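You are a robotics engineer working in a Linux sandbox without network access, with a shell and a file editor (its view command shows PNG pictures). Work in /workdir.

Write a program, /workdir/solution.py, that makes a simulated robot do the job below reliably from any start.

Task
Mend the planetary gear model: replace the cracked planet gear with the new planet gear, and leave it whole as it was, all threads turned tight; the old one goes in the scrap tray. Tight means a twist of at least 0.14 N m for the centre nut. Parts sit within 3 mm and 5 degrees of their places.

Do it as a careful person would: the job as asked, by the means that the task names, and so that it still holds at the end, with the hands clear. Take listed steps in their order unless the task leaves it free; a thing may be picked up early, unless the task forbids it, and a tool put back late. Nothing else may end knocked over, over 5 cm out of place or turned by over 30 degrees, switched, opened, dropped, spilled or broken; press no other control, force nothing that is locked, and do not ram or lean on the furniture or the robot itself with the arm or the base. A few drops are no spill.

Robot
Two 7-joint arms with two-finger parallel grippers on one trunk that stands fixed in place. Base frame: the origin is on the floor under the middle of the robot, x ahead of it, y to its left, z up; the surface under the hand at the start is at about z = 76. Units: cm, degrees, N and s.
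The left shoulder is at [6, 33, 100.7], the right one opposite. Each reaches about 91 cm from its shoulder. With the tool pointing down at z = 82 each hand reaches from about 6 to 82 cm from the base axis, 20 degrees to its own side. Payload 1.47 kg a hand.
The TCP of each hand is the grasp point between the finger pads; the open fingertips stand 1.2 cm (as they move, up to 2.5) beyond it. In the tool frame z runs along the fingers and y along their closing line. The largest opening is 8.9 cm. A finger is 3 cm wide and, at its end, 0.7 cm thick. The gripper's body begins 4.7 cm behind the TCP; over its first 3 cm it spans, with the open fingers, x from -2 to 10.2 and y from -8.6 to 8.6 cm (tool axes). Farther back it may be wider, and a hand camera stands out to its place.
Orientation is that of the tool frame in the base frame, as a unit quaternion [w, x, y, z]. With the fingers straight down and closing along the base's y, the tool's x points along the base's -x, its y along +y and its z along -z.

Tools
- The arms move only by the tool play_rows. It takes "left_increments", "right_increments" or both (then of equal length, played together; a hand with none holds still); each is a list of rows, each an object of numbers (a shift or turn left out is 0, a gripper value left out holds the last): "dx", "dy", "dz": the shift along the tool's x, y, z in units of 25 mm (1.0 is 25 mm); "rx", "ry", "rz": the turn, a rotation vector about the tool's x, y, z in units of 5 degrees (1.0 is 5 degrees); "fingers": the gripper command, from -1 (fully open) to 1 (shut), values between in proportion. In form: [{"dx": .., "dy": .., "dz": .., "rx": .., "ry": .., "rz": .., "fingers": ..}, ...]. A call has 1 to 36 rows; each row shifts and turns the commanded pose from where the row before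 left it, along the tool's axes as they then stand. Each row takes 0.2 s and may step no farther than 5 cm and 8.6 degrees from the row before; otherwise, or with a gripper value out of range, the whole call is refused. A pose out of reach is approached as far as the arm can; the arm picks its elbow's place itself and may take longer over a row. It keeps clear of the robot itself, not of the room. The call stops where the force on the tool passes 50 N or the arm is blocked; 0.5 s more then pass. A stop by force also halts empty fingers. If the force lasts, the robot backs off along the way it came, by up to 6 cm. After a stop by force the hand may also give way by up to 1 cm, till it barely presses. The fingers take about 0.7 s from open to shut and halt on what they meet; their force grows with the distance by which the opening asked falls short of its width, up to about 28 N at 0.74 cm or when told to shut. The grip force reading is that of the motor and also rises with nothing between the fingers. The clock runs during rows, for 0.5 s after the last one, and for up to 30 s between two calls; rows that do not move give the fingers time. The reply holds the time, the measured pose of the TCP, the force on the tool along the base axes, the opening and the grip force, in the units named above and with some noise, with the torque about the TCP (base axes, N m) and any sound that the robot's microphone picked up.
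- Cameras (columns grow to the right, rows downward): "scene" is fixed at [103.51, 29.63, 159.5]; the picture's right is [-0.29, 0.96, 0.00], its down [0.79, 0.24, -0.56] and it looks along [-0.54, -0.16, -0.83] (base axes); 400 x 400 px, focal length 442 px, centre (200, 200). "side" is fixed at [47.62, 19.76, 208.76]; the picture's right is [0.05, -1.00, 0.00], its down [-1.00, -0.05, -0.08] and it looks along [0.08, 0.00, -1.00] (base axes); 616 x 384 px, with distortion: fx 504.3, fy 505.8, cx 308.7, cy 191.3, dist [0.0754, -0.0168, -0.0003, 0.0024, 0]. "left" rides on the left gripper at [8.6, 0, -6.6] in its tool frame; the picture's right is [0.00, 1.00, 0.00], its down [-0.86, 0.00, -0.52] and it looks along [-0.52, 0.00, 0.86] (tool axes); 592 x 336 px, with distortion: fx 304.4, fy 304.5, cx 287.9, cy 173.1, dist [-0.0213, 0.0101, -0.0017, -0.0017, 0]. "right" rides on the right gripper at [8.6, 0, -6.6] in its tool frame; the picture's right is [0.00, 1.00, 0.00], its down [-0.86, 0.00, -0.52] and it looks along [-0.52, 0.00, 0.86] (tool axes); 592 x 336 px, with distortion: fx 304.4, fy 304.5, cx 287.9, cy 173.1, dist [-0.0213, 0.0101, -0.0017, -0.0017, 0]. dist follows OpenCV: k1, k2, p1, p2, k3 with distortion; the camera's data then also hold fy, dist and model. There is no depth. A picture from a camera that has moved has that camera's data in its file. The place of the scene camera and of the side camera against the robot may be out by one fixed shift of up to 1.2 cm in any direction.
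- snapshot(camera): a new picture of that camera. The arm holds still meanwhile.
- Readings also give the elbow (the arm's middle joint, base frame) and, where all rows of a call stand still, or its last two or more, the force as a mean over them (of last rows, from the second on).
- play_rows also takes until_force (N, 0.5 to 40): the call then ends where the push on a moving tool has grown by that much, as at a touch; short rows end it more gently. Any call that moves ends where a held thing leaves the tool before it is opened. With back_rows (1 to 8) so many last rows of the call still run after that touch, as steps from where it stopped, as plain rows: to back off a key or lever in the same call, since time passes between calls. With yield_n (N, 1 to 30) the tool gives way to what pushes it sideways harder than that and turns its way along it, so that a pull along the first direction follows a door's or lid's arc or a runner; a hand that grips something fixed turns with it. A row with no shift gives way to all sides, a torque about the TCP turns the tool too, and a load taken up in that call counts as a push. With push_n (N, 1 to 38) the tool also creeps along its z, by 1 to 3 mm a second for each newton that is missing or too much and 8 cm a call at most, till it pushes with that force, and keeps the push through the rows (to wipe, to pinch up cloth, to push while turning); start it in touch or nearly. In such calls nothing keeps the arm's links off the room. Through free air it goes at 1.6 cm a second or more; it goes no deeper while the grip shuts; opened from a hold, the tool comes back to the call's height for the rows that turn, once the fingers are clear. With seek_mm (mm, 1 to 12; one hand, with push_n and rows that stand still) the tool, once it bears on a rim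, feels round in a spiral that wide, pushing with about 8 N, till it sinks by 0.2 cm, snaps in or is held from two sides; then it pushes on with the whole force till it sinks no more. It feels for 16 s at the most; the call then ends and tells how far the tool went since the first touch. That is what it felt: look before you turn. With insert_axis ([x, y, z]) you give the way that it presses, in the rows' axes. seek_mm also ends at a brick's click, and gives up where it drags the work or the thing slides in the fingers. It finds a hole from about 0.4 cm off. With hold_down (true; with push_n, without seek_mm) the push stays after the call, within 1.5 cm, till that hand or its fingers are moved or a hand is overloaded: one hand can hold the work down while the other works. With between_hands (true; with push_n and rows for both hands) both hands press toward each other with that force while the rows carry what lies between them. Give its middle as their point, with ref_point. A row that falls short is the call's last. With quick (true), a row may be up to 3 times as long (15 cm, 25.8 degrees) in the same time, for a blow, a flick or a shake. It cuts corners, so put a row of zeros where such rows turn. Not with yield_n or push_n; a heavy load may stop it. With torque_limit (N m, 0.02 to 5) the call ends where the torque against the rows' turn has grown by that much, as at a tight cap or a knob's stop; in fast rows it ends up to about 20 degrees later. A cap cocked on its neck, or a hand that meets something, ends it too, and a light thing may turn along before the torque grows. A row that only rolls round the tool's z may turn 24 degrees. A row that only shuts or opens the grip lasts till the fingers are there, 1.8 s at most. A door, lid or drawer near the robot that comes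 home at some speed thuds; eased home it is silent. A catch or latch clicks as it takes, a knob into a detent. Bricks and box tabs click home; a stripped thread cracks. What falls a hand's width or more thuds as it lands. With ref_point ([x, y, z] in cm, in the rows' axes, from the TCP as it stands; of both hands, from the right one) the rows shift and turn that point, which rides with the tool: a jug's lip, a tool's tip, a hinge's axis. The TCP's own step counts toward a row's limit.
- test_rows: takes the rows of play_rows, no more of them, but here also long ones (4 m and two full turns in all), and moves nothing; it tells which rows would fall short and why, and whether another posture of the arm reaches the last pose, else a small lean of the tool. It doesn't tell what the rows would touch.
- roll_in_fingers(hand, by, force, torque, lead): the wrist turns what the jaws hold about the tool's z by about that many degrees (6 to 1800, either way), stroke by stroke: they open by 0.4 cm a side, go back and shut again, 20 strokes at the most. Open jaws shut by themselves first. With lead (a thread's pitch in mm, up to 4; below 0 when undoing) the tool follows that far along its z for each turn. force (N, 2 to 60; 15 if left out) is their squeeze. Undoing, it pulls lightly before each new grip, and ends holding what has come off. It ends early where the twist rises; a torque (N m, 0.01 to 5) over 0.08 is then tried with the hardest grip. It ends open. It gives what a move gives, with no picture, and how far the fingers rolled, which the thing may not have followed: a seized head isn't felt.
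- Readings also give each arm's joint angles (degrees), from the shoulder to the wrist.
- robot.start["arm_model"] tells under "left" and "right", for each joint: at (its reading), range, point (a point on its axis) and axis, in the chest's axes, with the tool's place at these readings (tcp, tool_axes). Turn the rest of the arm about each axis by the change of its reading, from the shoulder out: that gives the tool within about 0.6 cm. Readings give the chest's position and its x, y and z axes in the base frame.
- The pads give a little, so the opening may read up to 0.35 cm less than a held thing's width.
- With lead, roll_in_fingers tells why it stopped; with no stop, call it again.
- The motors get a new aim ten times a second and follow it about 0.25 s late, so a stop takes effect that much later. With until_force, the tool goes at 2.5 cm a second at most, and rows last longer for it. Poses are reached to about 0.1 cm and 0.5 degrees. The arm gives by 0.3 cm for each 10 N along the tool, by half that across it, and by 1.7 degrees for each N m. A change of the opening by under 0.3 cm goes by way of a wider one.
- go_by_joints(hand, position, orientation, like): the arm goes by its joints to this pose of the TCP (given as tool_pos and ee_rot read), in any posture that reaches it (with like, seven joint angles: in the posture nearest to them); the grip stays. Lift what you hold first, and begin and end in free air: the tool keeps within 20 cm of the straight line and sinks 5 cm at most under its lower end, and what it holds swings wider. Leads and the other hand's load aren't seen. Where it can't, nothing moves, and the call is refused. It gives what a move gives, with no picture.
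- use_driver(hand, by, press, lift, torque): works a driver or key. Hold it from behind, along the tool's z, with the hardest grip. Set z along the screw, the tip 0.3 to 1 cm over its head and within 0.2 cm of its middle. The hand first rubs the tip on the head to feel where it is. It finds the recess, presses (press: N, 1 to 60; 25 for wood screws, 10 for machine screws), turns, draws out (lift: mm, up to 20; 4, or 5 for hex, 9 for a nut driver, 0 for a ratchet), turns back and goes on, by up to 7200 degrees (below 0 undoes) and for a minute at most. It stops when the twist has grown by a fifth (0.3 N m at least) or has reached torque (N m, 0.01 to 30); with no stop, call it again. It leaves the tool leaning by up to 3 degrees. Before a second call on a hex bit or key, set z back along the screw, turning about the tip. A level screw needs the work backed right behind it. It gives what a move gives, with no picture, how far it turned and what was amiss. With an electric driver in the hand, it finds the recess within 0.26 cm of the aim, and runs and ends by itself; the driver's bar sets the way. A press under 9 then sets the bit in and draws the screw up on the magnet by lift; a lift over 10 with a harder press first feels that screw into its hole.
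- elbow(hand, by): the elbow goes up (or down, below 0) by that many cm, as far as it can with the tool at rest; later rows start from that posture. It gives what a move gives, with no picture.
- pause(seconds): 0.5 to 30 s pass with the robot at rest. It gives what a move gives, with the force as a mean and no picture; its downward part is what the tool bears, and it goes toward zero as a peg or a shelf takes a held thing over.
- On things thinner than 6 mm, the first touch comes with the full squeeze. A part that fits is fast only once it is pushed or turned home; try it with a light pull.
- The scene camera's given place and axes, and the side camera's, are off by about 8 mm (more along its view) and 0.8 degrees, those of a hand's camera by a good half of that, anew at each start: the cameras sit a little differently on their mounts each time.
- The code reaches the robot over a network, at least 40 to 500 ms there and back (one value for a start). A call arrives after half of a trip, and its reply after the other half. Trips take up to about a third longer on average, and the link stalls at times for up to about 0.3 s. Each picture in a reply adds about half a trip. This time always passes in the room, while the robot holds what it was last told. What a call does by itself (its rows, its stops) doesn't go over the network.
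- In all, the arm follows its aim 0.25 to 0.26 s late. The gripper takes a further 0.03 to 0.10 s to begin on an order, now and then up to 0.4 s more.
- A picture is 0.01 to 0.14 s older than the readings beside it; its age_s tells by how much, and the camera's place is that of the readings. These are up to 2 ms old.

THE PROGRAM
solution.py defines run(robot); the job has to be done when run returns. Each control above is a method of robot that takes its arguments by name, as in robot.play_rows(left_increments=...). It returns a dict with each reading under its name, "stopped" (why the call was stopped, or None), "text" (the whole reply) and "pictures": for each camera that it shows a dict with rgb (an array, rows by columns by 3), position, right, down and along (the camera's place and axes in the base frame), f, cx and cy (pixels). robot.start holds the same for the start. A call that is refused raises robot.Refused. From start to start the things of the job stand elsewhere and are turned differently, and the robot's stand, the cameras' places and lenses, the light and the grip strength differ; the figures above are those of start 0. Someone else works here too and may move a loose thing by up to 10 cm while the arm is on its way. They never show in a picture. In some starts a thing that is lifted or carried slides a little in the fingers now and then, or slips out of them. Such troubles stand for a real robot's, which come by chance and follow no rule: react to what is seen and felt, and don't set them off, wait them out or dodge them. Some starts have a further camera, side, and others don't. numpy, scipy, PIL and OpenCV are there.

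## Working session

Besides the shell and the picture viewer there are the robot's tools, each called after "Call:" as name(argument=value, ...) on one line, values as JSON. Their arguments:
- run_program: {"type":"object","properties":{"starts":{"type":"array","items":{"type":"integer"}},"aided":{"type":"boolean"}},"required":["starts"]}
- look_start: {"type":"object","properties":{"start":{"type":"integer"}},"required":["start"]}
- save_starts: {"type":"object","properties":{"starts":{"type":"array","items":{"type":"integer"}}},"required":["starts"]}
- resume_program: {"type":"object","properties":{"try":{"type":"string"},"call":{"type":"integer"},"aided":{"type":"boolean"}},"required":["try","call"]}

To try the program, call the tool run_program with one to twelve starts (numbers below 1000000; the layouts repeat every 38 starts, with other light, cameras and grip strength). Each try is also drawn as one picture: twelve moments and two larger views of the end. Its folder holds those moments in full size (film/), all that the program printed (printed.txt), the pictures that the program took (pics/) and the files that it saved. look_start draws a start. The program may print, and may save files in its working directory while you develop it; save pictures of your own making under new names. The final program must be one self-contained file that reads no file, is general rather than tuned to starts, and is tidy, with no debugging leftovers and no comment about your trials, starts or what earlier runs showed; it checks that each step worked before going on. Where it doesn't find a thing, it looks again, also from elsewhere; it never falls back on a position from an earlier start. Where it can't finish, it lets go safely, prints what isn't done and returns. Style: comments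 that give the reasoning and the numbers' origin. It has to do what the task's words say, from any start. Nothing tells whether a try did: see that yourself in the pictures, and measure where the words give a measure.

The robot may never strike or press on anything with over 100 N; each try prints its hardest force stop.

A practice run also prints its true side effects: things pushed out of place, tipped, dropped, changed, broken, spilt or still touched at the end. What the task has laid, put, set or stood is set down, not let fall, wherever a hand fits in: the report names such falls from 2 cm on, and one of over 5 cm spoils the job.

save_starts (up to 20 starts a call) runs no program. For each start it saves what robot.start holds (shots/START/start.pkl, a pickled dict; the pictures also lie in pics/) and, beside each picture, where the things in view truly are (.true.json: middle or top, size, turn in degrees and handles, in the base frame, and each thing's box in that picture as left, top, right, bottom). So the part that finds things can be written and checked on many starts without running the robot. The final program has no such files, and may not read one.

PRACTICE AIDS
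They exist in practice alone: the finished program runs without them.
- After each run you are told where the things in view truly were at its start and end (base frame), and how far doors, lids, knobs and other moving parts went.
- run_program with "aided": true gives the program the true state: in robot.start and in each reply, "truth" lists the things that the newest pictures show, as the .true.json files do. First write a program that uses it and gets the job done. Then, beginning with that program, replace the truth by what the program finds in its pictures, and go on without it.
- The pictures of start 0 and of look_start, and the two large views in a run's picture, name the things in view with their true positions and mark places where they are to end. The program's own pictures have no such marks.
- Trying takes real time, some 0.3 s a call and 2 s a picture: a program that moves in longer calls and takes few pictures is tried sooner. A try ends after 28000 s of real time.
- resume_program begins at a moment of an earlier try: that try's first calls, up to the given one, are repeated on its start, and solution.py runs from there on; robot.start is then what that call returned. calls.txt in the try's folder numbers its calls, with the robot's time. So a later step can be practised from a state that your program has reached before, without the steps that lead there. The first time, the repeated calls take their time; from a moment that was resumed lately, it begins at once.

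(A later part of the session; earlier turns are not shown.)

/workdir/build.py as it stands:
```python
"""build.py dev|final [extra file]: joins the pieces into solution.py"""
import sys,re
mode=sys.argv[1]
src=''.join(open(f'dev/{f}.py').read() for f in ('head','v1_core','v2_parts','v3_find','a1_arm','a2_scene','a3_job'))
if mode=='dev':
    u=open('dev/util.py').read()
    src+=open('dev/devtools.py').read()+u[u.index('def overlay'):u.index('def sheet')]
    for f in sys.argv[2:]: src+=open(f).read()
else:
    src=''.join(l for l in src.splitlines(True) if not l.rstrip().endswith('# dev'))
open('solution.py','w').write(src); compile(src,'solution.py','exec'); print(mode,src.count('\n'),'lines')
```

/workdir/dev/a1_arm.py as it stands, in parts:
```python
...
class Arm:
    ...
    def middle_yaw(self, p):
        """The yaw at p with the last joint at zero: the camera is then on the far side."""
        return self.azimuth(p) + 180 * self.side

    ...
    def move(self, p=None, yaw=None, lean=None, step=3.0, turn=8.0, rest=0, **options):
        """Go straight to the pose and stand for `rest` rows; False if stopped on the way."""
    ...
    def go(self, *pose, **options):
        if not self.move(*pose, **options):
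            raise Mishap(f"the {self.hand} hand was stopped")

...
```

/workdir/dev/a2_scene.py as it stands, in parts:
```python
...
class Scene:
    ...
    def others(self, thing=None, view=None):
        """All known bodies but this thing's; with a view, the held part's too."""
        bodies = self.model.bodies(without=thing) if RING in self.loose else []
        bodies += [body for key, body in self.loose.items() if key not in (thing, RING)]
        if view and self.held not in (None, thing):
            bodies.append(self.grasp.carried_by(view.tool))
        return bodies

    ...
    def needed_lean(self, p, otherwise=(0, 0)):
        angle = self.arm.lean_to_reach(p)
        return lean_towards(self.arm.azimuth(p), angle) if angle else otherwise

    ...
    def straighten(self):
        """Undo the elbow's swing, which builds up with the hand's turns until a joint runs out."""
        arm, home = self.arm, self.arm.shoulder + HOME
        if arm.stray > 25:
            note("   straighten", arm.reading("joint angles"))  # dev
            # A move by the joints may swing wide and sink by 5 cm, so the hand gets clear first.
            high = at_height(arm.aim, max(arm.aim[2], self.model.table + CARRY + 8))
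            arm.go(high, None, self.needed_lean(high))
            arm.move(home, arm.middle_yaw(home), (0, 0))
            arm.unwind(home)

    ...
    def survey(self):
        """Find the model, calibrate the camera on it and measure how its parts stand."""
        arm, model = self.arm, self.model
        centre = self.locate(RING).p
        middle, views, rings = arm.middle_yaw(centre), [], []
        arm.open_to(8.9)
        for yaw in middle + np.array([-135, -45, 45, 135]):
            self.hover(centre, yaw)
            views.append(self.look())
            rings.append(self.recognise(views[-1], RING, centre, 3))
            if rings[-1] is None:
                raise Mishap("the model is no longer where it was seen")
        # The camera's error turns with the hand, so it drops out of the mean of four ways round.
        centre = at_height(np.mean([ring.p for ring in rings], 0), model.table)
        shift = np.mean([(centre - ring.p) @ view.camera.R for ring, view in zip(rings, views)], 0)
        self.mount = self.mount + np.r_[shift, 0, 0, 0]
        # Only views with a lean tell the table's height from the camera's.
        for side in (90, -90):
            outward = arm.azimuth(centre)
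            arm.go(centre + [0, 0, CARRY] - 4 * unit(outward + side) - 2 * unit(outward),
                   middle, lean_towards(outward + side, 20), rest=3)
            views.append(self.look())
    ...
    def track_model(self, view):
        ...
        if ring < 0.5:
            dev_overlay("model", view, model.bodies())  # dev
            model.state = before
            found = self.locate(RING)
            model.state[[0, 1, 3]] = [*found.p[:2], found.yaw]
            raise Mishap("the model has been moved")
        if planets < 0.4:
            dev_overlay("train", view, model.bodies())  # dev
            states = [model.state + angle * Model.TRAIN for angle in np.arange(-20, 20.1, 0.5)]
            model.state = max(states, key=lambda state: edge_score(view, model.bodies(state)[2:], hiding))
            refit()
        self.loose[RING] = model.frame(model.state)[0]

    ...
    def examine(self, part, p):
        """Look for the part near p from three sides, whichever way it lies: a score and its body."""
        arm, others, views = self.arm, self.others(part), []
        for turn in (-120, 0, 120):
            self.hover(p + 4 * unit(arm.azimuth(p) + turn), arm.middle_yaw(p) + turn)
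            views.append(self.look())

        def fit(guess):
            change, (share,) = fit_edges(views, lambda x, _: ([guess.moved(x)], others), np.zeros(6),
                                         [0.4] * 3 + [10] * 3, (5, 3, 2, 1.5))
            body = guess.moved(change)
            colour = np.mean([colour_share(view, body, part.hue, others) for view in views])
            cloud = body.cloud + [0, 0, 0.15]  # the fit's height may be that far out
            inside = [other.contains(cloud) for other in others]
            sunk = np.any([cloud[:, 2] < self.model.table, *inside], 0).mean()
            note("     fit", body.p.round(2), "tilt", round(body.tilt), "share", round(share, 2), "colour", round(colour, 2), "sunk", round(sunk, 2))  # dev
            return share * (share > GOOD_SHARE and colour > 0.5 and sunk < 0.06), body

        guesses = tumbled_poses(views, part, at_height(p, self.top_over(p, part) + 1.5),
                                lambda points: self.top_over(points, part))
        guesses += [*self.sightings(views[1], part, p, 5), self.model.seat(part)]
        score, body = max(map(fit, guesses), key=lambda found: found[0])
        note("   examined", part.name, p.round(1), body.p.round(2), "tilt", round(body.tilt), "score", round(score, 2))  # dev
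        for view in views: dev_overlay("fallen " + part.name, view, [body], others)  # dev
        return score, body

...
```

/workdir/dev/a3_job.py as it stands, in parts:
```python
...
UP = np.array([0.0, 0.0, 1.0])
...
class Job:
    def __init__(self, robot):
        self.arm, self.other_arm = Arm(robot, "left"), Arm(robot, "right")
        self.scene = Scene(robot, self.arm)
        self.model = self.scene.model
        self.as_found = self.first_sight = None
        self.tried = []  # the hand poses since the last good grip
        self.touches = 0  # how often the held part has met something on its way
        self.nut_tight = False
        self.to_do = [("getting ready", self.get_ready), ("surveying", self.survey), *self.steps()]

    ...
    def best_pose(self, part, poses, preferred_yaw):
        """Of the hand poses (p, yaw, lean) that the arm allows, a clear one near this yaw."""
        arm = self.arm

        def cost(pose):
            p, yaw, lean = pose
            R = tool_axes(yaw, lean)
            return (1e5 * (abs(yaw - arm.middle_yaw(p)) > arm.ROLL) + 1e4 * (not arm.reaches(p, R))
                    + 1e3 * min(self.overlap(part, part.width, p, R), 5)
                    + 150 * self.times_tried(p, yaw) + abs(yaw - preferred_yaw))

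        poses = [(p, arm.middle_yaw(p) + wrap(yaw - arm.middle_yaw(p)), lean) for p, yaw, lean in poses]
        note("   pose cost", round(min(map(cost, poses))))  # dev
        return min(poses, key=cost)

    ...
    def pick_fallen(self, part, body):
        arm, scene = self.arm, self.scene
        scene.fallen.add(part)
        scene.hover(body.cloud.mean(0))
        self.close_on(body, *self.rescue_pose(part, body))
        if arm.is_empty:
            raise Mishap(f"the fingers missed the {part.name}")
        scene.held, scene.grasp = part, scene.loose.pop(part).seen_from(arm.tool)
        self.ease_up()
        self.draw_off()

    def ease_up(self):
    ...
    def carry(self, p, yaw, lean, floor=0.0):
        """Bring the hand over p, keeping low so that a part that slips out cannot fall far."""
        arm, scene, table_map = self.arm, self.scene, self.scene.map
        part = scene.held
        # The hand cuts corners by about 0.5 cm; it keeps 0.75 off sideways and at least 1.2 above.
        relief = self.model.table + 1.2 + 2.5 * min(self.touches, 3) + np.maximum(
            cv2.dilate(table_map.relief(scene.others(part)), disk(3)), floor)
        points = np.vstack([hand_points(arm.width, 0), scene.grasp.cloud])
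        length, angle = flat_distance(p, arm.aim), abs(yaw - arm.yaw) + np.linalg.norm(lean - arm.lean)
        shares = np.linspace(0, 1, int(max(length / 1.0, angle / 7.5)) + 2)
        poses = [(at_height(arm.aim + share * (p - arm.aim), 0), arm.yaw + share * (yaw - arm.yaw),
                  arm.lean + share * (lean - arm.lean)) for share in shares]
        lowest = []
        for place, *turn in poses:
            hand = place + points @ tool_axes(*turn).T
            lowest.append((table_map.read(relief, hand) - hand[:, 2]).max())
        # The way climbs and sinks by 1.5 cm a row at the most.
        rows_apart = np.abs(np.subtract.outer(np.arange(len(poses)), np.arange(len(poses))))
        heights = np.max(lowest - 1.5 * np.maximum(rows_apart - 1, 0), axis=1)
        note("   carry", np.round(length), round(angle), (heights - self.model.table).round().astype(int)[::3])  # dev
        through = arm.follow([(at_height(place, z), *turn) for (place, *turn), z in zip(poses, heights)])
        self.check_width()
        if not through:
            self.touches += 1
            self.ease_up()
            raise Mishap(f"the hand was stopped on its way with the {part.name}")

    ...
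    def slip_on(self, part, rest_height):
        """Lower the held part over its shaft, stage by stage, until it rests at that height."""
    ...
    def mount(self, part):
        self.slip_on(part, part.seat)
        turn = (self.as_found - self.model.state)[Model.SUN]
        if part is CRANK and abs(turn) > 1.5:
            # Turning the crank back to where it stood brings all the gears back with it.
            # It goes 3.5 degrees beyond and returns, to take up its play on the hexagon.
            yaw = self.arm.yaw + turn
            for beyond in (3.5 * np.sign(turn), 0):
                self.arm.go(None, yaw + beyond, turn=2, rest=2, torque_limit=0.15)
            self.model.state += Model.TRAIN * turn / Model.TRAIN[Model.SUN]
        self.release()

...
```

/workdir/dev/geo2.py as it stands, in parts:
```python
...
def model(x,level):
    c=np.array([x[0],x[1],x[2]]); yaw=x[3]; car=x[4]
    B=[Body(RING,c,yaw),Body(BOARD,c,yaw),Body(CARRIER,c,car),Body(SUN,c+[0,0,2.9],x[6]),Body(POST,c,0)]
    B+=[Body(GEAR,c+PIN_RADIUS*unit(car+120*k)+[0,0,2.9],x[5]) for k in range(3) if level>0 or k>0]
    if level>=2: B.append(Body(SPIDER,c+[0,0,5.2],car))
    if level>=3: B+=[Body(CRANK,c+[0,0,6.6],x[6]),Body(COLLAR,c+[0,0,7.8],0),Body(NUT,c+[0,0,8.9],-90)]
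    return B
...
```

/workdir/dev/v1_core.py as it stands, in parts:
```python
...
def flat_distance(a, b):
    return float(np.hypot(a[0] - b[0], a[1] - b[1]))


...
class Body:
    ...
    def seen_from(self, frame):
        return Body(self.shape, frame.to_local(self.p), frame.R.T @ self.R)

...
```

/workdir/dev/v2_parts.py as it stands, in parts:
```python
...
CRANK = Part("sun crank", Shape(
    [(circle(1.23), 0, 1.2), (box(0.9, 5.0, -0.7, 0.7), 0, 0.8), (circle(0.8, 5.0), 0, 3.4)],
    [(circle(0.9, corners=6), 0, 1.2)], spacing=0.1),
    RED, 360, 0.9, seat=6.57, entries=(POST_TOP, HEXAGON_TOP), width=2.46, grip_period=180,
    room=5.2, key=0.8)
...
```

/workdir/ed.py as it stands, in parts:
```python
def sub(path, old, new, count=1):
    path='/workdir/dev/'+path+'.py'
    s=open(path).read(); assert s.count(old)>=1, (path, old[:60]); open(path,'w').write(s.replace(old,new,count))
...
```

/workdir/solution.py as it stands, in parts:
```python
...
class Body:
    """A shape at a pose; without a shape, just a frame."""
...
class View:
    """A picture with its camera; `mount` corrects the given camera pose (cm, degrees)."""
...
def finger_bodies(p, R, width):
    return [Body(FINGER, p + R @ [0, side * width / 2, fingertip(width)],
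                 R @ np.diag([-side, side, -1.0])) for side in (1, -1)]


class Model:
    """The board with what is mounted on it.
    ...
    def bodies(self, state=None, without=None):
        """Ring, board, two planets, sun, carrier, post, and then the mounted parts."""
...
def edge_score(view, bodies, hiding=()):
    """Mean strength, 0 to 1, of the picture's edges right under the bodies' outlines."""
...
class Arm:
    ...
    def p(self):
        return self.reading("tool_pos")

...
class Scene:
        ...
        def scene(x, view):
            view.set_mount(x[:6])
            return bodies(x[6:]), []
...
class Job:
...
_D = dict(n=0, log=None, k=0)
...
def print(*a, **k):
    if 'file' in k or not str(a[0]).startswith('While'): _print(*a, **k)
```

```bash
cd /workdir && cat dev/v1_core.py
```

```text
# ---------------------------------------------------------------------------
# Small geometry helpers
# ---------------------------------------------------------------------------

def rot_z(deg):
    c, s = np.cos(np.radians(deg)), np.sin(np.radians(deg))
    return np.array([[c, -s, 0.0], [s, c, 0.0], [0.0, 0.0, 1.0]])


def rot_vec(deg):
    return Rotation.from_rotvec(deg, degrees=True).as_matrix()


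def unit(deg):
    return rot_z(deg)[:, 0]


def wrap(angle, period=360.0):
    return (angle + period / 2) % period - period / 2


def bearing(v):
    return float(np.degrees(np.arctan2(v[1], v[0])))


def at_height(p, z):
    return np.array([p[0], p[1], z], float)


def flat_distance(a, b):
    return float(np.hypot(a[0] - b[0], a[1] - b[1]))


# ---------------------------------------------------------------------------
# Solid models: every part is a few upright prisms
# ---------------------------------------------------------------------------

def circle(radius, x=0.0, y=0.0, corners=48):
    a = np.linspace(0, 2 * np.pi, corners, endpoint=False)
    return np.c_[x + radius * np.cos(a), y + radius * np.sin(a)]


def box(x0, x1, y0, y1):
    return np.array([[x0, y0], [x1, y0], [x1, y1], [x0, y1]], float)


def rounded_box(x, y, radius):
    corner = circle(radius, corners=24)
    return corner + np.sign(turned(corner, 1)) * [x - radius, y - radius]


def turned(outline, deg):
    return outline @ rot_z(deg)[:2, :2].T


def star(count, profile):
    """Outline of `count` teeth, one on +x; profile: (radius, half width), root first."""
    half = np.array(profile, float)
    tooth = np.vstack([half * [1, -1], half[::-1]])
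    return np.vstack([turned(tooth, 360 * k / count) for k in range(count)])


class Shape:
    """A union of prisms (outline, bottom, top) less holes of the same form.

    Marks (outline, height) are changes of colour on a level face.
    Keeps a voxel grid, to tell what the part hides, and sample points along
    its outlines, which are matched with the edges in a picture.
    """
    VOXEL = 0.05

    def __init__(self, prisms, holes=(), marks=(), spacing=0.12):
        corners = np.vstack([outline for outline, _, _ in prisms])
        self.low = np.append(corners.min(0), min(p[1] for p in prisms)) - 0.2
        self.high = np.append(corners.max(0), max(p[2] for p in prisms)) + 0.2
        self.middle = (self.low + self.high) / 2
        self.radius = float(np.linalg.norm(corners, axis=1).max())
        self.height = float(max(p[2] for p in prisms))
        self.grid = np.zeros(np.ceil((self.high - self.low) / self.VOXEL).astype(int), bool)
        for group, filled in ((prisms, True), (holes, False)):
            for outline, z0, z1 in group:
                mask = np.zeros(self.grid.shape[:2], np.uint8)
                cells = ((outline - self.low[:2]) / self.VOXEL - 0.5)[:, ::-1]
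                cv2.fillPoly(mask, [np.round(cells * 16).astype(np.int32)], 1, shift=4)
                if filled:
                    mask = cv2.erode(mask, np.ones((3, 3), np.uint8))
                k0, k1 = np.round((np.array([z0, z1]) - self.low[2]) / self.VOXEL).astype(int)
                self.grid[mask > 0, max(k0, 0):k1] = filled
        top_cell = self.grid.shape[2] - self.grid[:, :, ::-1].argmax(2)
        self.tops = np.where(self.grid.any(2), self.low[2] + top_cell * self.VOXEL, -np.inf)
        self.cloud = self.low + (4 * np.argwhere(self.grid[::4, ::4, ::4]) + 0.5) * self.VOXEL
        self.walls = [self._wall(*p, spacing, 1) for p in prisms]
        self.walls += [self._wall(*p, spacing, -1) for p in holes]
        self.marks = [self._wall(outline, z, z, spacing, 1) for outline, z in marks]

    @staticmethod
    def _wall(outline, z0, z1, spacing, side):
        closed = np.vstack([outline, outline[:1]])
        length = np.r_[0, np.cumsum(np.linalg.norm(np.diff(closed, axis=0), axis=1))]
        count = max(24, int(length[-1] / spacing))
        s = (np.arange(count) + 0.5) * length[-1] / count
        xy = np.c_[np.interp(s, length, closed[:, 0]), np.interp(s, length, closed[:, 1])]
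        along = np.diff(closed, axis=0)[np.searchsorted(length, s) - 1]
        along = np.c_[along / np.linalg.norm(along, axis=1)[:, None], np.zeros(count)]
        return xy, along, side * np.cross(along, [0, 0, 1]), z0, z1

    def _cells(self, points):
        cells = np.floor((points - self.low) / self.VOXEL).astype(int)
        return tuple(np.moveaxis(np.clip(cells, 0, np.array(self.grid.shape) - 1), -1, 0))

    def contains(self, points):
        return self.grid[self._cells(points)]

    def top_over(self, points):
        """Height of the part's top over or under each point; minus infinity beside it."""
        return self.tops[self._cells(points)[:2]]

    def hides(self, points, eye):
        """Whether the part lies between each point and the eye (part frame)."""
        rays = eye - points
        rays /= np.linalg.norm(rays, axis=1)[:, None]
        safe = np.where(np.abs(rays) < 1e-6, 1e-6, rays)
        ends = np.stack([(self.low - points) / safe, (self.high - points) / safe])
        enter = np.maximum(ends.min(0).max(1), 0.1)
        leave = np.minimum(ends.max(0).min(1), np.linalg.norm(eye - points, axis=1))
        hidden = np.zeros(len(points), bool)
        crossing = leave > enter
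        if crossing.any():
            steps = int(np.clip((leave - enter).max() / 0.1, 2, 60))
            t = np.linspace(enter[crossing], leave[crossing], steps).T[..., None]
            hidden[crossing] = self.contains(
                points[crossing, None] + t * rays[crossing, None]).any(1)
        return hidden

    def edges(self, eye):
        """Points, tangents and kinds of the edges that may show from `eye` (part frame).

        Kind 0 is a silhouette, kind 1 a crease between two faces in view.
        """
        points, tangents, kinds = [], [], []
        for xy, along, outward, z0, z1 in self.walls:
            facing = ((eye[:2] - xy) * outward[:, :2]).sum(1) > 0
            for z, up in ((z0, -1), (z1, 1)):
                rim = np.c_[xy, np.full(len(xy), z)]
                face_seen = (eye[2] - z) * up > 0
                # A rim is no edge where another prism carries the face on, or has cut it off.
                keep = ((facing | face_seen)
                        & ~self.contains(rim + 0.07 * outward - [0, 0, 0.07 * up])
                        & self.contains(rim - 0.12 * outward - [0, 0, 0.07 * up]))
                joined = self.contains(rim + 0.1 * outward + [0, 0, 0.07 * up])
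                points.append(rim[keep])
                tangents.append(along[keep])
                kinds.append(((facing & face_seen) | joined)[keep])
            heights = np.arange(z0 + 0.12, z1 - 0.1, 0.15)
            for i in np.flatnonzero(facing != np.roll(facing, 1)):
                if along[i] @ along[i - 1] > 0.9:
                    line = np.c_[np.tile((xy[i] + xy[i - 1]) / 2, (len(heights), 1)), heights]
                    line = line[~self.contains(line + 0.1 * outward[i])
                                & self.contains(line - 0.12 * outward[i])]
                    points.append(line)
                    tangents.append(np.tile([0, 0, 1.0], (len(line), 1)))
                    kinds.append(np.zeros(len(line), bool))
        for xy, along, _, z, _ in self.marks:
            points.append(np.c_[xy, np.full(len(xy), z)])
            tangents.append(along)
            kinds.append(np.zeros(len(xy), bool))
        return np.vstack(points), np.vstack(tangents), np.concatenate(kinds)


class Body:
    """A shape at a pose; without a shape, just a frame."""

    def __init__(self, shape, p, R):
        self.shape, self.p = shape, np.array(p, float)
        self.R = rot_z(R) if np.isscalar(R) else R

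    @property
    def yaw(self):
        return bearing(self.R[:, 0])

    @property
    def tilt(self):
        return float(np.degrees(np.arccos(np.clip(self.R[2, 2], -1, 1))))

    @property
    def cloud(self):
        return self.to_base(self.shape.cloud)

    def to_base(self, points):
        return np.asarray(points) @ self.R.T + self.p

    def to_local(self, points):
        return (np.asarray(points) - self.p) @ self.R

    def seen_from(self, frame):
        return Body(self.shape, frame.to_local(self.p), frame.R.T @ self.R)

    def carried_by(self, frame):
        return Body(self.shape, frame.to_base(self.p), frame.R @ self.R)

    def moved(self, change):
        """Shifted by change[:3] and turned about its origin by the rotation vector change[3:]."""
        return Body(self.shape, self.p + change[:3], rot_vec(change[3:]) @ self.R)

    def turned_over(self):
        return Body(self.shape, self.to_base([0, 0, self.shape.height]), self.R * [1, -1, -1])

    def contains(self, points):
        return self.shape.contains(self.to_local(points))

    def top_over(self, points):
        return self.p[2] + self.shape.top_over((points - self.p) @ rot_z(self.yaw))

    def hides(self, points, eye):
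        return self.shape.hides(self.to_local(points), self.to_local(eye))


# ---------------------------------------------------------------------------
# Pictures and edge fitting
# ---------------------------------------------------------------------------

RED, ORANGE, CREAM, YELLOW, GREEN, BLUE = 5, 15, 42, 50, 145, 230  # degrees on the colour wheel


def camera_pose(picture):
    axes = np.array([picture["right"], picture["down"], picture["along"]], float).T
    return Body(None, picture["position"], Rotation.from_matrix(axes).as_matrix())


class View:
    """A picture with its camera; `mount` corrects the given camera pose (cm, degrees)."""

    def __init__(self, picture, camera, mount):
        self.rgb = np.ascontiguousarray(picture["rgb"][..., :3], np.float32)
        self.smooth = cv2.GaussianBlur(self.rgb, (0, 0), 0.7)
        self.size = np.array(self.rgb.shape[1::-1])
        self.focal = np.array([picture["f"], picture.get("fy", picture["f"])], float)
        self.centre = np.array([picture["cx"], picture["cy"]], float)
        self.dist = np.array(picture.get("dist", np.zeros(5)), float)
        self.camera, self.tool, self.in_hand = camera, None, []
        self.set_mount(mount)

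    def set_mount(self, mount):
        self.p, self.R = self.camera.to_base(mount[:3]), self.camera.R @ rot_vec(mount[3:])

    def project(self, points):
        local = (np.asarray(points) - self.p) @ self.R
        depth = np.maximum(local[..., 2], 1e-3)
        x, y = np.clip(local[..., 0] / depth, -2, 2), np.clip(local[..., 1] / depth, -2, 2)
        k1, k2, p1, p2, k3 = self.dist
        r2 = x * x + y * y
        gain = 1 + r2 * (k1 + r2 * (k2 + r2 * k3))
        return np.stack([x * gain + 2 * p1 * x * y + p2 * (r2 + 2 * x * x),
                         y * gain + p1 * (r2 + 2 * y * y) + 2 * p2 * x * y],
                        -1) * self.focal + self.centre

    def on_plane(self, pixels, z):
        """Where the pixels' rays meet the level plane at height z."""
        pixels = np.asarray(pixels, float)
        matrix = np.array([[self.focal[0], 0, self.centre[0]],
                           [0, self.focal[1], self.centre[1]], [0, 0, 1]])
        xy = cv2.undistortPoints(pixels.reshape(-1, 1, 2), matrix, self.dist).reshape(-1, 2)
        rays = np.c_[xy, np.ones(len(xy))] @ self.R.T
        reach = (z - self.p[2]) / np.minimum(rays[:, 2], -1e-3)
        return (self.p + rays * reach[:, None]).reshape(*pixels.shape[:-1], 3)

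    def in_frame(self, pixels, margin=3):
        return ((pixels > margin) & (pixels < self.size - 1 - margin)).all(-1)

    def sample(self, image, pixels):
        """Bilinear values of `image` at an array (a, b, 2) of pixels."""
        pixels = pixels.astype(np.float32)
        return cv2.remap(image, pixels[..., 0], pixels[..., 1], cv2.INTER_LINEAR,
                         borderMode=cv2.BORDER_REPLICATE)

    def likeness(self, hue):
        """For each pixel, 0 to 1: whether it has this hue, or with None, whether it is pale."""
        total = self.smooth.sum(2)
        # The brightest third is grey table, which gives the colour of the light.
        white = np.median(self.smooth[total >= np.percentile(total, 67)], axis=0)
        r, g, b = np.moveaxis(self.smooth / white, 2, 0)
        light = r + g + b
        chroma = (r - (g + b) / 2 + 0.866j * (g - b)) / (light + 0.15)
        strength = np.abs(chroma)
        # Grey things stay under 0.03 in strength, cream is near 0.1, and bright colours are over 0.3.
        if hue is None:
            likeness = (0.3 - strength) / 0.1 * (light > 0.8)
        elif hue == CREAM:
            likeness = (strength - 0.03) / 0.04 * (strength < 0.25) * (light > 0.5)
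        else:
            likeness = (strength - 0.07) / 0.1
        near = hue is None or np.abs(wrap(np.degrees(np.angle(chroma)) - hue)) < 30
        return (np.clip(likeness, 0, 1) * near).astype(np.float32)

    def from_above(self, image, centre, radius, cell):
        """The image laid on the level plane through `centre`: grid points, values, what is seen."""
        steps = np.arange(-round(radius / cell), round(radius / cell) + 1) * cell
        grid = np.stack(np.meshgrid(steps, steps, [0.0], indexing="ij"), -1)[:, :, 0] + centre
        pixels = self.project(grid)
        return grid, self.sample(image, pixels), self.in_frame(pixels)

    def visible_edges(self, body, others):
        """The body's edge points (its own frame) in view, their normals in the picture, kinds."""
        local, tangents, kinds = body.shape.edges(body.to_local(self.p))
        points = body.to_base(local)
        pixels = self.project(points)
        step = self.project(points + 0.05 * tangents @ body.R.T) - pixels
        keep = self.in_frame(pixels) & (np.linalg.norm(step, axis=1) > 0.1)
        for other in [body, *others, *self.in_hand]:
            keep[keep] = ~other.hides(points[keep], self.p)
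        normals = np.c_[step[keep, 1], -step[keep, 0]]
        return local[keep], normals / np.linalg.norm(normals, axis=1)[:, None], kinds[keep]

    def nearest_edges(self, pixels, normals, reach):
        """Offset (px) and contrast of the best edge within `reach` along each normal."""
        offsets = np.arange(-reach - 1.5, reach + 1.6, 0.5)
        line = pixels[:, None] + offsets[:, None] * normals[:, None]
        side = 0.7 * np.c_[-normals[:, 1], normals[:, 0]][:, None]
        colours = sum(self.sample(self.smooth, line + k * side) for k in (-1, 0, 1)) / 3
        slope = np.linalg.norm(colours[:, 4:] - colours[:, :-4], axis=2) / 2
        before, here, after = slope[:, :-2], slope[:, 1:-1], slope[:, 2:]
        offsets = offsets[3:-3]
        peaks = (here >= before) & (here > after)
        score = peaks * np.sqrt(here) * np.exp(-0.5 * (offsets / reach) ** 2)
        best = np.arange(len(pixels)), score.argmax(1)
        curve = np.minimum((before - 2 * here + after)[best], -1e-6)
        shift = np.clip(0.25 * (before - after)[best] / curve, -0.25, 0.25)
        return offsets[best[1]] + shift, here[best] * peaks[best]


def fit_edges(views, scene, start, sigma, reaches=(4, 2.5, 2, 1.5)):
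    """Fit parameters so that the bodies' edges lie on the pictures' edges.

    scene(x, view) gives the bodies to fit and those that only hide things.
    `sigma` says how far each parameter may be from `start`. Returns the
    parameters and, for each fitted body, the share of its silhouette found.
    """
    start, sigma = np.array(start, float), np.array(sigma, float)
    x = start.copy()
    for reach in reaches:
        matches = []
        for view in views:
            fitted, hiding = scene(x, view)
            matches.append([])
            for body in fitted:
                others = [b for b in fitted if b is not body] + hiding
                local, normals, creases = view.visible_edges(body, others)
                if len(local) == 0:
                    matches[-1].append((local, normals, np.zeros(0), np.zeros(0), creases))
                    continue
                pixels = view.project(body.to_base(local))
                offset, contrast = view.nearest_edges(pixels, normals, reach)
                # Creases are rounded and catch highlights, so they count for less.
                weight = np.clip((contrast - 2) / 12, 0, 1) * np.where(creases, 0.3, 1)
                matches[-1].append((local, normals, (pixels * normals).sum(1) + offset,
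                                    weight, creases))

        def misses(x):
            return [[(view.project(body.to_base(m[0])) * m[1]).sum(1) - m[2]
                     for body, m in zip(scene(x, view)[0], found)]
                    for view, found in zip(views, matches)]

        def flat(nested):
            return np.concatenate([item for group in nested for item in group])

        weights = flat([[m[3] for m in found] for found in matches])
        miss = flat(misses(x))
        jacobian = np.array([(flat(misses(x + 1e-3 * e)) - miss) / 1e-3
                             for e in np.eye(len(x))]).T
        step = np.zeros(len(x))
        for _ in range(6):
            # Neighbouring samples err together, hence the 0.25; Cauchy weights drop outliers.
            w = 0.25 * weights / (1 + ((miss + jacobian @ step) / (0.3 * reach)) ** 2)
            step = -np.linalg.solve((jacobian.T * w) @ jacobian + np.diag(sigma ** -2),
                                    (jacobian.T * w) @ miss + (x - start) / sigma ** 2)
        x = x + step
    final = misses(x)
    shares = []
    for k in range(len(final[0])):
        hits = np.concatenate([((np.abs(f[k]) < 1.0) & (m[k][3] > 0.1))[~m[k][4]]
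                               for f, m in zip(final, matches)])
        shares.append(hits.sum() / max(len(hits), 15))
    return x, shares
```

```bash
cd /workdir && cat dev/util.py | head -40; ls runs/*/o*train*; ls runs/039_start128/pics | sed -n 8,14p; cat runs/039_start128/pics/001_left.json 2>/dev/null | head -c 600
```

```text
import json,glob,cv2,numpy as np
def load(path):
    d=json.load(open(path.replace('.png','.json')))
    d['rgb']=cv2.imread(path)[:,:,::-1].copy()
    return d
def overlay(view,fitted,hiding=(),scale=4,pad=12,crop=None):
    allp=[]
    for b in fitted:
        l,n,k=view.visible_edges(b,[o for o in fitted if o is not b]+list(hiding))
        allp.append((view.project(b.to_base(l)),k))
    P=np.vstack([p for p,_ in allp]+[np.zeros((0,2))])
    if crop is None:
        if len(P)==0: P=np.array([[0,0],view.size-1])
        x0,y0=np.maximum(P.min(0)-pad,0).astype(int); x1,y1=np.minimum(P.max(0)+pad,view.size).astype(int)
    else: x0,y0,x1,y1=crop
    scale=min(scale,900/max(x1-x0,y1-y0))
    im=view.rgb[y0:y1,x0:x1,::-1].astype(np.uint8)
    im=cv2.resize(im,None,fx=scale,fy=scale,interpolation=cv2.INTER_CUBIC)
    for p,k in allp:
        for q,kk in zip(p,k):
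            c=((q-[x0,y0]+0.5)*scale-0.5)
            cv2.circle(im,tuple(np.round(c*16).astype(int)),14,(255,0,255) if kk else (0,255,0),-1,cv2.LINE_AA,4)
    return im
def sheet(ims,path,cols=3,cell=None):
    if cell:
        ims=[cv2.resize(i,None,fx=cell/max(i.shape[:2]),fy=cell/max(i.shape[:2]),interpolation=cv2.INTER_AREA) for i in ims]
    H=max(i.shape[0] for i in ims);W=max(i.shape[1] for i in ims)
    ims=[cv2.copyMakeBorder(i,0,H-i.shape[0],0,W-i.shape[1],0) for i in ims]
    while len(ims)%cols: ims.append(np.zeros_like(ims[0]))
    cv2.imwrite(path,np.vstack([np.hstack(ims[i:i+cols]) for i in range(0,len(ims),cols)]))
CAM_R=np.array([[0,1,0],[-0.856,0,-0.517],[-0.517,0,0.856]]).T
def tool_of(pic):
    A=Rotation.from_matrix(np.array([pic['right'],pic['down'],pic['along']]).T).as_matrix()
    R=A@Rotation.from_matrix(CAM_R).as_matrix().T
    return np.array(pic['position'])-R@[8.6,0,-6.6],R
def mkview(path,w,mount=np.zeros(6)):
    pic=load(path); p,R=tool_of(pic)
    v=View(pic,mount); v.in_hand=finger_bodies(p,R,w); v.tool=Body(None,p,R); v.name=path; return v
def wall_report(name,items):
    """items: (view, body, others). per wall: outward offset and rim heights"""
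runs/019_start4/o062_56_train.jpg
runs/028_start4/o063_48_train.jpg
runs/032_start43/o206_179_train.jpg
runs/037_start112/o057_45_train.jpg
runs/037_start118/o143_120_train.jpg
runs/037_start118/o169_144_train.jpg
runs/039_start128/o074_62_train.jpg
runs/039_start129/o107_80_train.jpg
runs/039_start130/o070_57_train.jpg
runs/039_start133/o089_83_train.jpg
000_side.png
006_left.json
006_left.png
009_left.json
009_left.png
013_left.json
013_left.png
```

```bash
cd /workdir && cat > /tmp/h.py <<'E'
import pickle,sys,time,types,glob,json,cv2
sys.path.insert(0,'/workdir')
import solution as S, numpy as np
S._D['log']=sys.stdout
robot=types.SimpleNamespace(start=pickle.load(open('/workdir/shots/0/start.pkl','rb')))
names={t.name:t for t in (S.NUT,S.COLLAR,S.CRANK,S.SPIDER,S.OLD_GEAR,S.NEW_GEAR,S.TRAY,S.RING)}
def load(run,n):
    V=pickle.load(open(f'/workdir/runs/{run}/views.pkl','rb')); v=V[n-1]
    files=sorted(glob.glob(f'/workdir/runs/{run}/pics/*_left.png'),key=lambda f:int(f.split('/')[-1].split('_')[0]))[1:]
    f=files[n-1]; d=json.load(open(f.replace('.png','.json'))); d['rgb']=cv2.imread(f)[:,:,::-1].copy()
    view=S.View(d,S.Body(None,*v['camera']),v['mount']); view.tool=S.Body(None,*v['tool']); view.in_hand=S.finger_bodies(*v['tool'],v['w']); view.n=n
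    job=S.Job(robot); sc=job.scene; sc.model.state=v['state']; sc.model.mounted=[names[k] for k in v['mounted']]
    sc.loose={names[k]:S.Body(names[k].shape,*b) for k,b in v['loose'].items()}
    return job,view,f
E
cat > /tmp/t_train.py <<'E'
from h import *
for run,n in [('037_start112',57),('037_start118',143),('037_start118',169),('039_start128',74),('039_start129',107),('039_start130',70),('039_start133',89)]:
    try: job,view,f=load(run,n)
    except Exception as e: print(run,e); continue
    m=job.scene.model; t=time.time()
    A=np.arange(-60,60.1,.5); sc=np.array([S.edge_score(view,m.bodies(m.state+a*S.Model.TRAIN)[2:]) for a in A])
    pk=[i for i in range(1,len(A)-1) if sc[i]>=sc[i-1] and sc[i]>sc[i+1]]; pk.sort(key=lambda i:-sc[i])
    print(run,n,[p.name[-6:] for p in m.mounted],[(A[i],round(float(sc[i]),2)) for i in pk[:5]],round(time.time()-t,1),'s')
E
cd /tmp && python t_train.py 2>&1 | sed 's/np.float64//g'
```

```text
037_start112 list index out of range
037_start118 list index out of range
037_start118 list index out of range
039_start128 74 ['t gear', 'spider'] [((-34.0), 0.46), ((-44.0), 0.32), ((-24.5), 0.32), ((-41.5), 0.32), ((-26.5), 0.32)] 5.7 s
039_start129 107 ['t gear', 'spider'] [((-12.5), 0.42), ((-8.5), 0.35), ((-22.5), 0.32), ((-23.5), 0.32), ((-3.5), 0.31)] 5.6 s
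039_start130 70 ['t gear', 'spider'] [((5.0), 0.4), ((14.0), 0.33), ((-4.0), 0.32), ((11.0), 0.31), ((-9.5), 0.3)] 5.7 s
039_start133 89 ['t gear', 'spider'] [((-21.0), 0.41), ((-31.5), 0.33), ((-13.0), 0.32), ((-47.0), 0.32), ((-27.0), 0.32)] 5.6 s
```

```bash
cd /workdir && cp -r dev dev_bak6 && cat ed.py && grep -n "touches" dev/*.py && cat > /tmp/e.py <<'E'
import sys; sys.path.insert(0,'/workdir')
from ed import *
sub('a3_job','''        self.touches = 0  # how often the held part has met something on its way
''','''        self.leeway = 0.0  # how much higher or lower than reckoned the held part may hang
''')
sub('a3_job','''        self.touches = 0
''','''        self.leeway = 0.0
''')
sub('a3_job','''        scene.held, scene.grasp = part, scene.loose.pop(part).seen_from(arm.tool)
''','''        scene.held, scene.grasp = part, scene.loose.pop(part).seen_from(arm.tool)
        # Held by one end, it may swing about the fingertips.
        self.leeway = max(flat_distance(point, arm.p) for point in body.cloud)
''')
sub('a3_job','''self.model.table + 1.2 + 2.5 * min(self.touches, 3) + np.maximum(''','''self.model.table + 1.2 + self.leeway + np.maximum(''')
sub('a3_job','''            self.touches += 1
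''','''            self.leeway = min(self.leeway + 2.5, 8)  # no part is longer than 8 cm
''')
sub('a3_job','''        arm = self.arm
        if arm.aim[2] > p[2] + 1.5:
            arm.go(p + 1.5 * UP, step=0.5, rest=1, until_force=5)
        if arm.move(p - 1.5 * UP, step=0.15, until_force=3):
''','''        arm, doubt = self.arm, 1.5 + self.leeway
        if arm.aim[2] > p[2] + doubt:
            arm.go(p + doubt * UP, step=0.5, rest=1, until_force=5)
        if arm.move(p - doubt * UP, step=0.15, until_force=3):
''')
sub('a3_job','''        self.slip_on(part, part.seat)
        turn = (self.as_found - self.model.state)[Model.SUN]
        if part is CRANK and abs(turn) > 1.5:
            # Turning the crank back to where it stood brings all the gears back with it.
            # It goes 3.5 degrees beyond and returns, to take up its play on the hexagon.
            yaw = self.arm.yaw + turn
            for beyond in (3.5 * np.sign(turn), 0):
                self.arm.go(None, yaw + beyond, turn=2, rest=2, torque_limit=0.15)
            self.model.state += Model.TRAIN * turn / Model.TRAIN[Model.SUN]
''','''        arm, model = self.arm, self.model
        self.slip_on(part, part.seat)
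        rolled = arm.yaw - arm.middle_yaw(model.axis)
        turn = np.clip((self.as_found - model.state)[Model.SUN], -arm.ROLL - rolled, arm.ROLL - rolled)
        if part is CRANK and abs(turn) > 1.5:
            # Turning the crank back to where it stood brings all the gears back with it.
            # It goes 3.5 degrees beyond and returns, to take up its play on the hexagon.
            yaw = arm.yaw + turn
            for beyond in (3.5 * np.sign(turn), 0):
                arm.go(None, yaw + beyond, turn=2, rest=2, torque_limit=0.15)
            model.state += Model.TRAIN * turn / Model.TRAIN[Model.SUN]
''')
sub('a2_scene','''            arm.go(high, None, self.needed_lean(high))
''','''            arm.move(high, None, self.needed_lean(high))
''')
sub('a2_scene','''        arm, others, views = self.arm, self.others(part), []
        for turn''','''        arm, others, views = self.arm, self.others(part), []
        self.straighten()
        for turn''')
sub('a2_scene','np.arange(-20, 20.1, 0.5)','np.arange(-45, 45.1, 0.5)')
E
python /tmp/e.py && python build.py dev
```

```text
def sub(path, old, new, count=1):
    path='/workdir/dev/'+path+'.py'
    s=open(path).read(); assert s.count(old)>=1, (path, old[:60]); open(path,'w').write(s.replace(old,new,count))
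def between(path, a, b, new):
    path='/workdir/dev/'+path+'.py'
    s=open(path).read(); i=s.index(a); j=s.index(b,i) if b else len(s); open(path,'w').write(s[:i]+new+s[j:])
dev/a3_job.py:54:        self.touches = 0  # how often the held part has met something on its way
dev/a3_job.py:151:        self.touches = 0
dev/a3_job.py:281:        relief = self.model.table + 1.2 + 2.5 * min(self.touches, 3) + np.maximum(
dev/a3_job.py:299:            self.touches += 1
dev/a3_job.py:311:        """Go down until the held part touches, which it should do with the hand at p."""
dev 2133 lines
```

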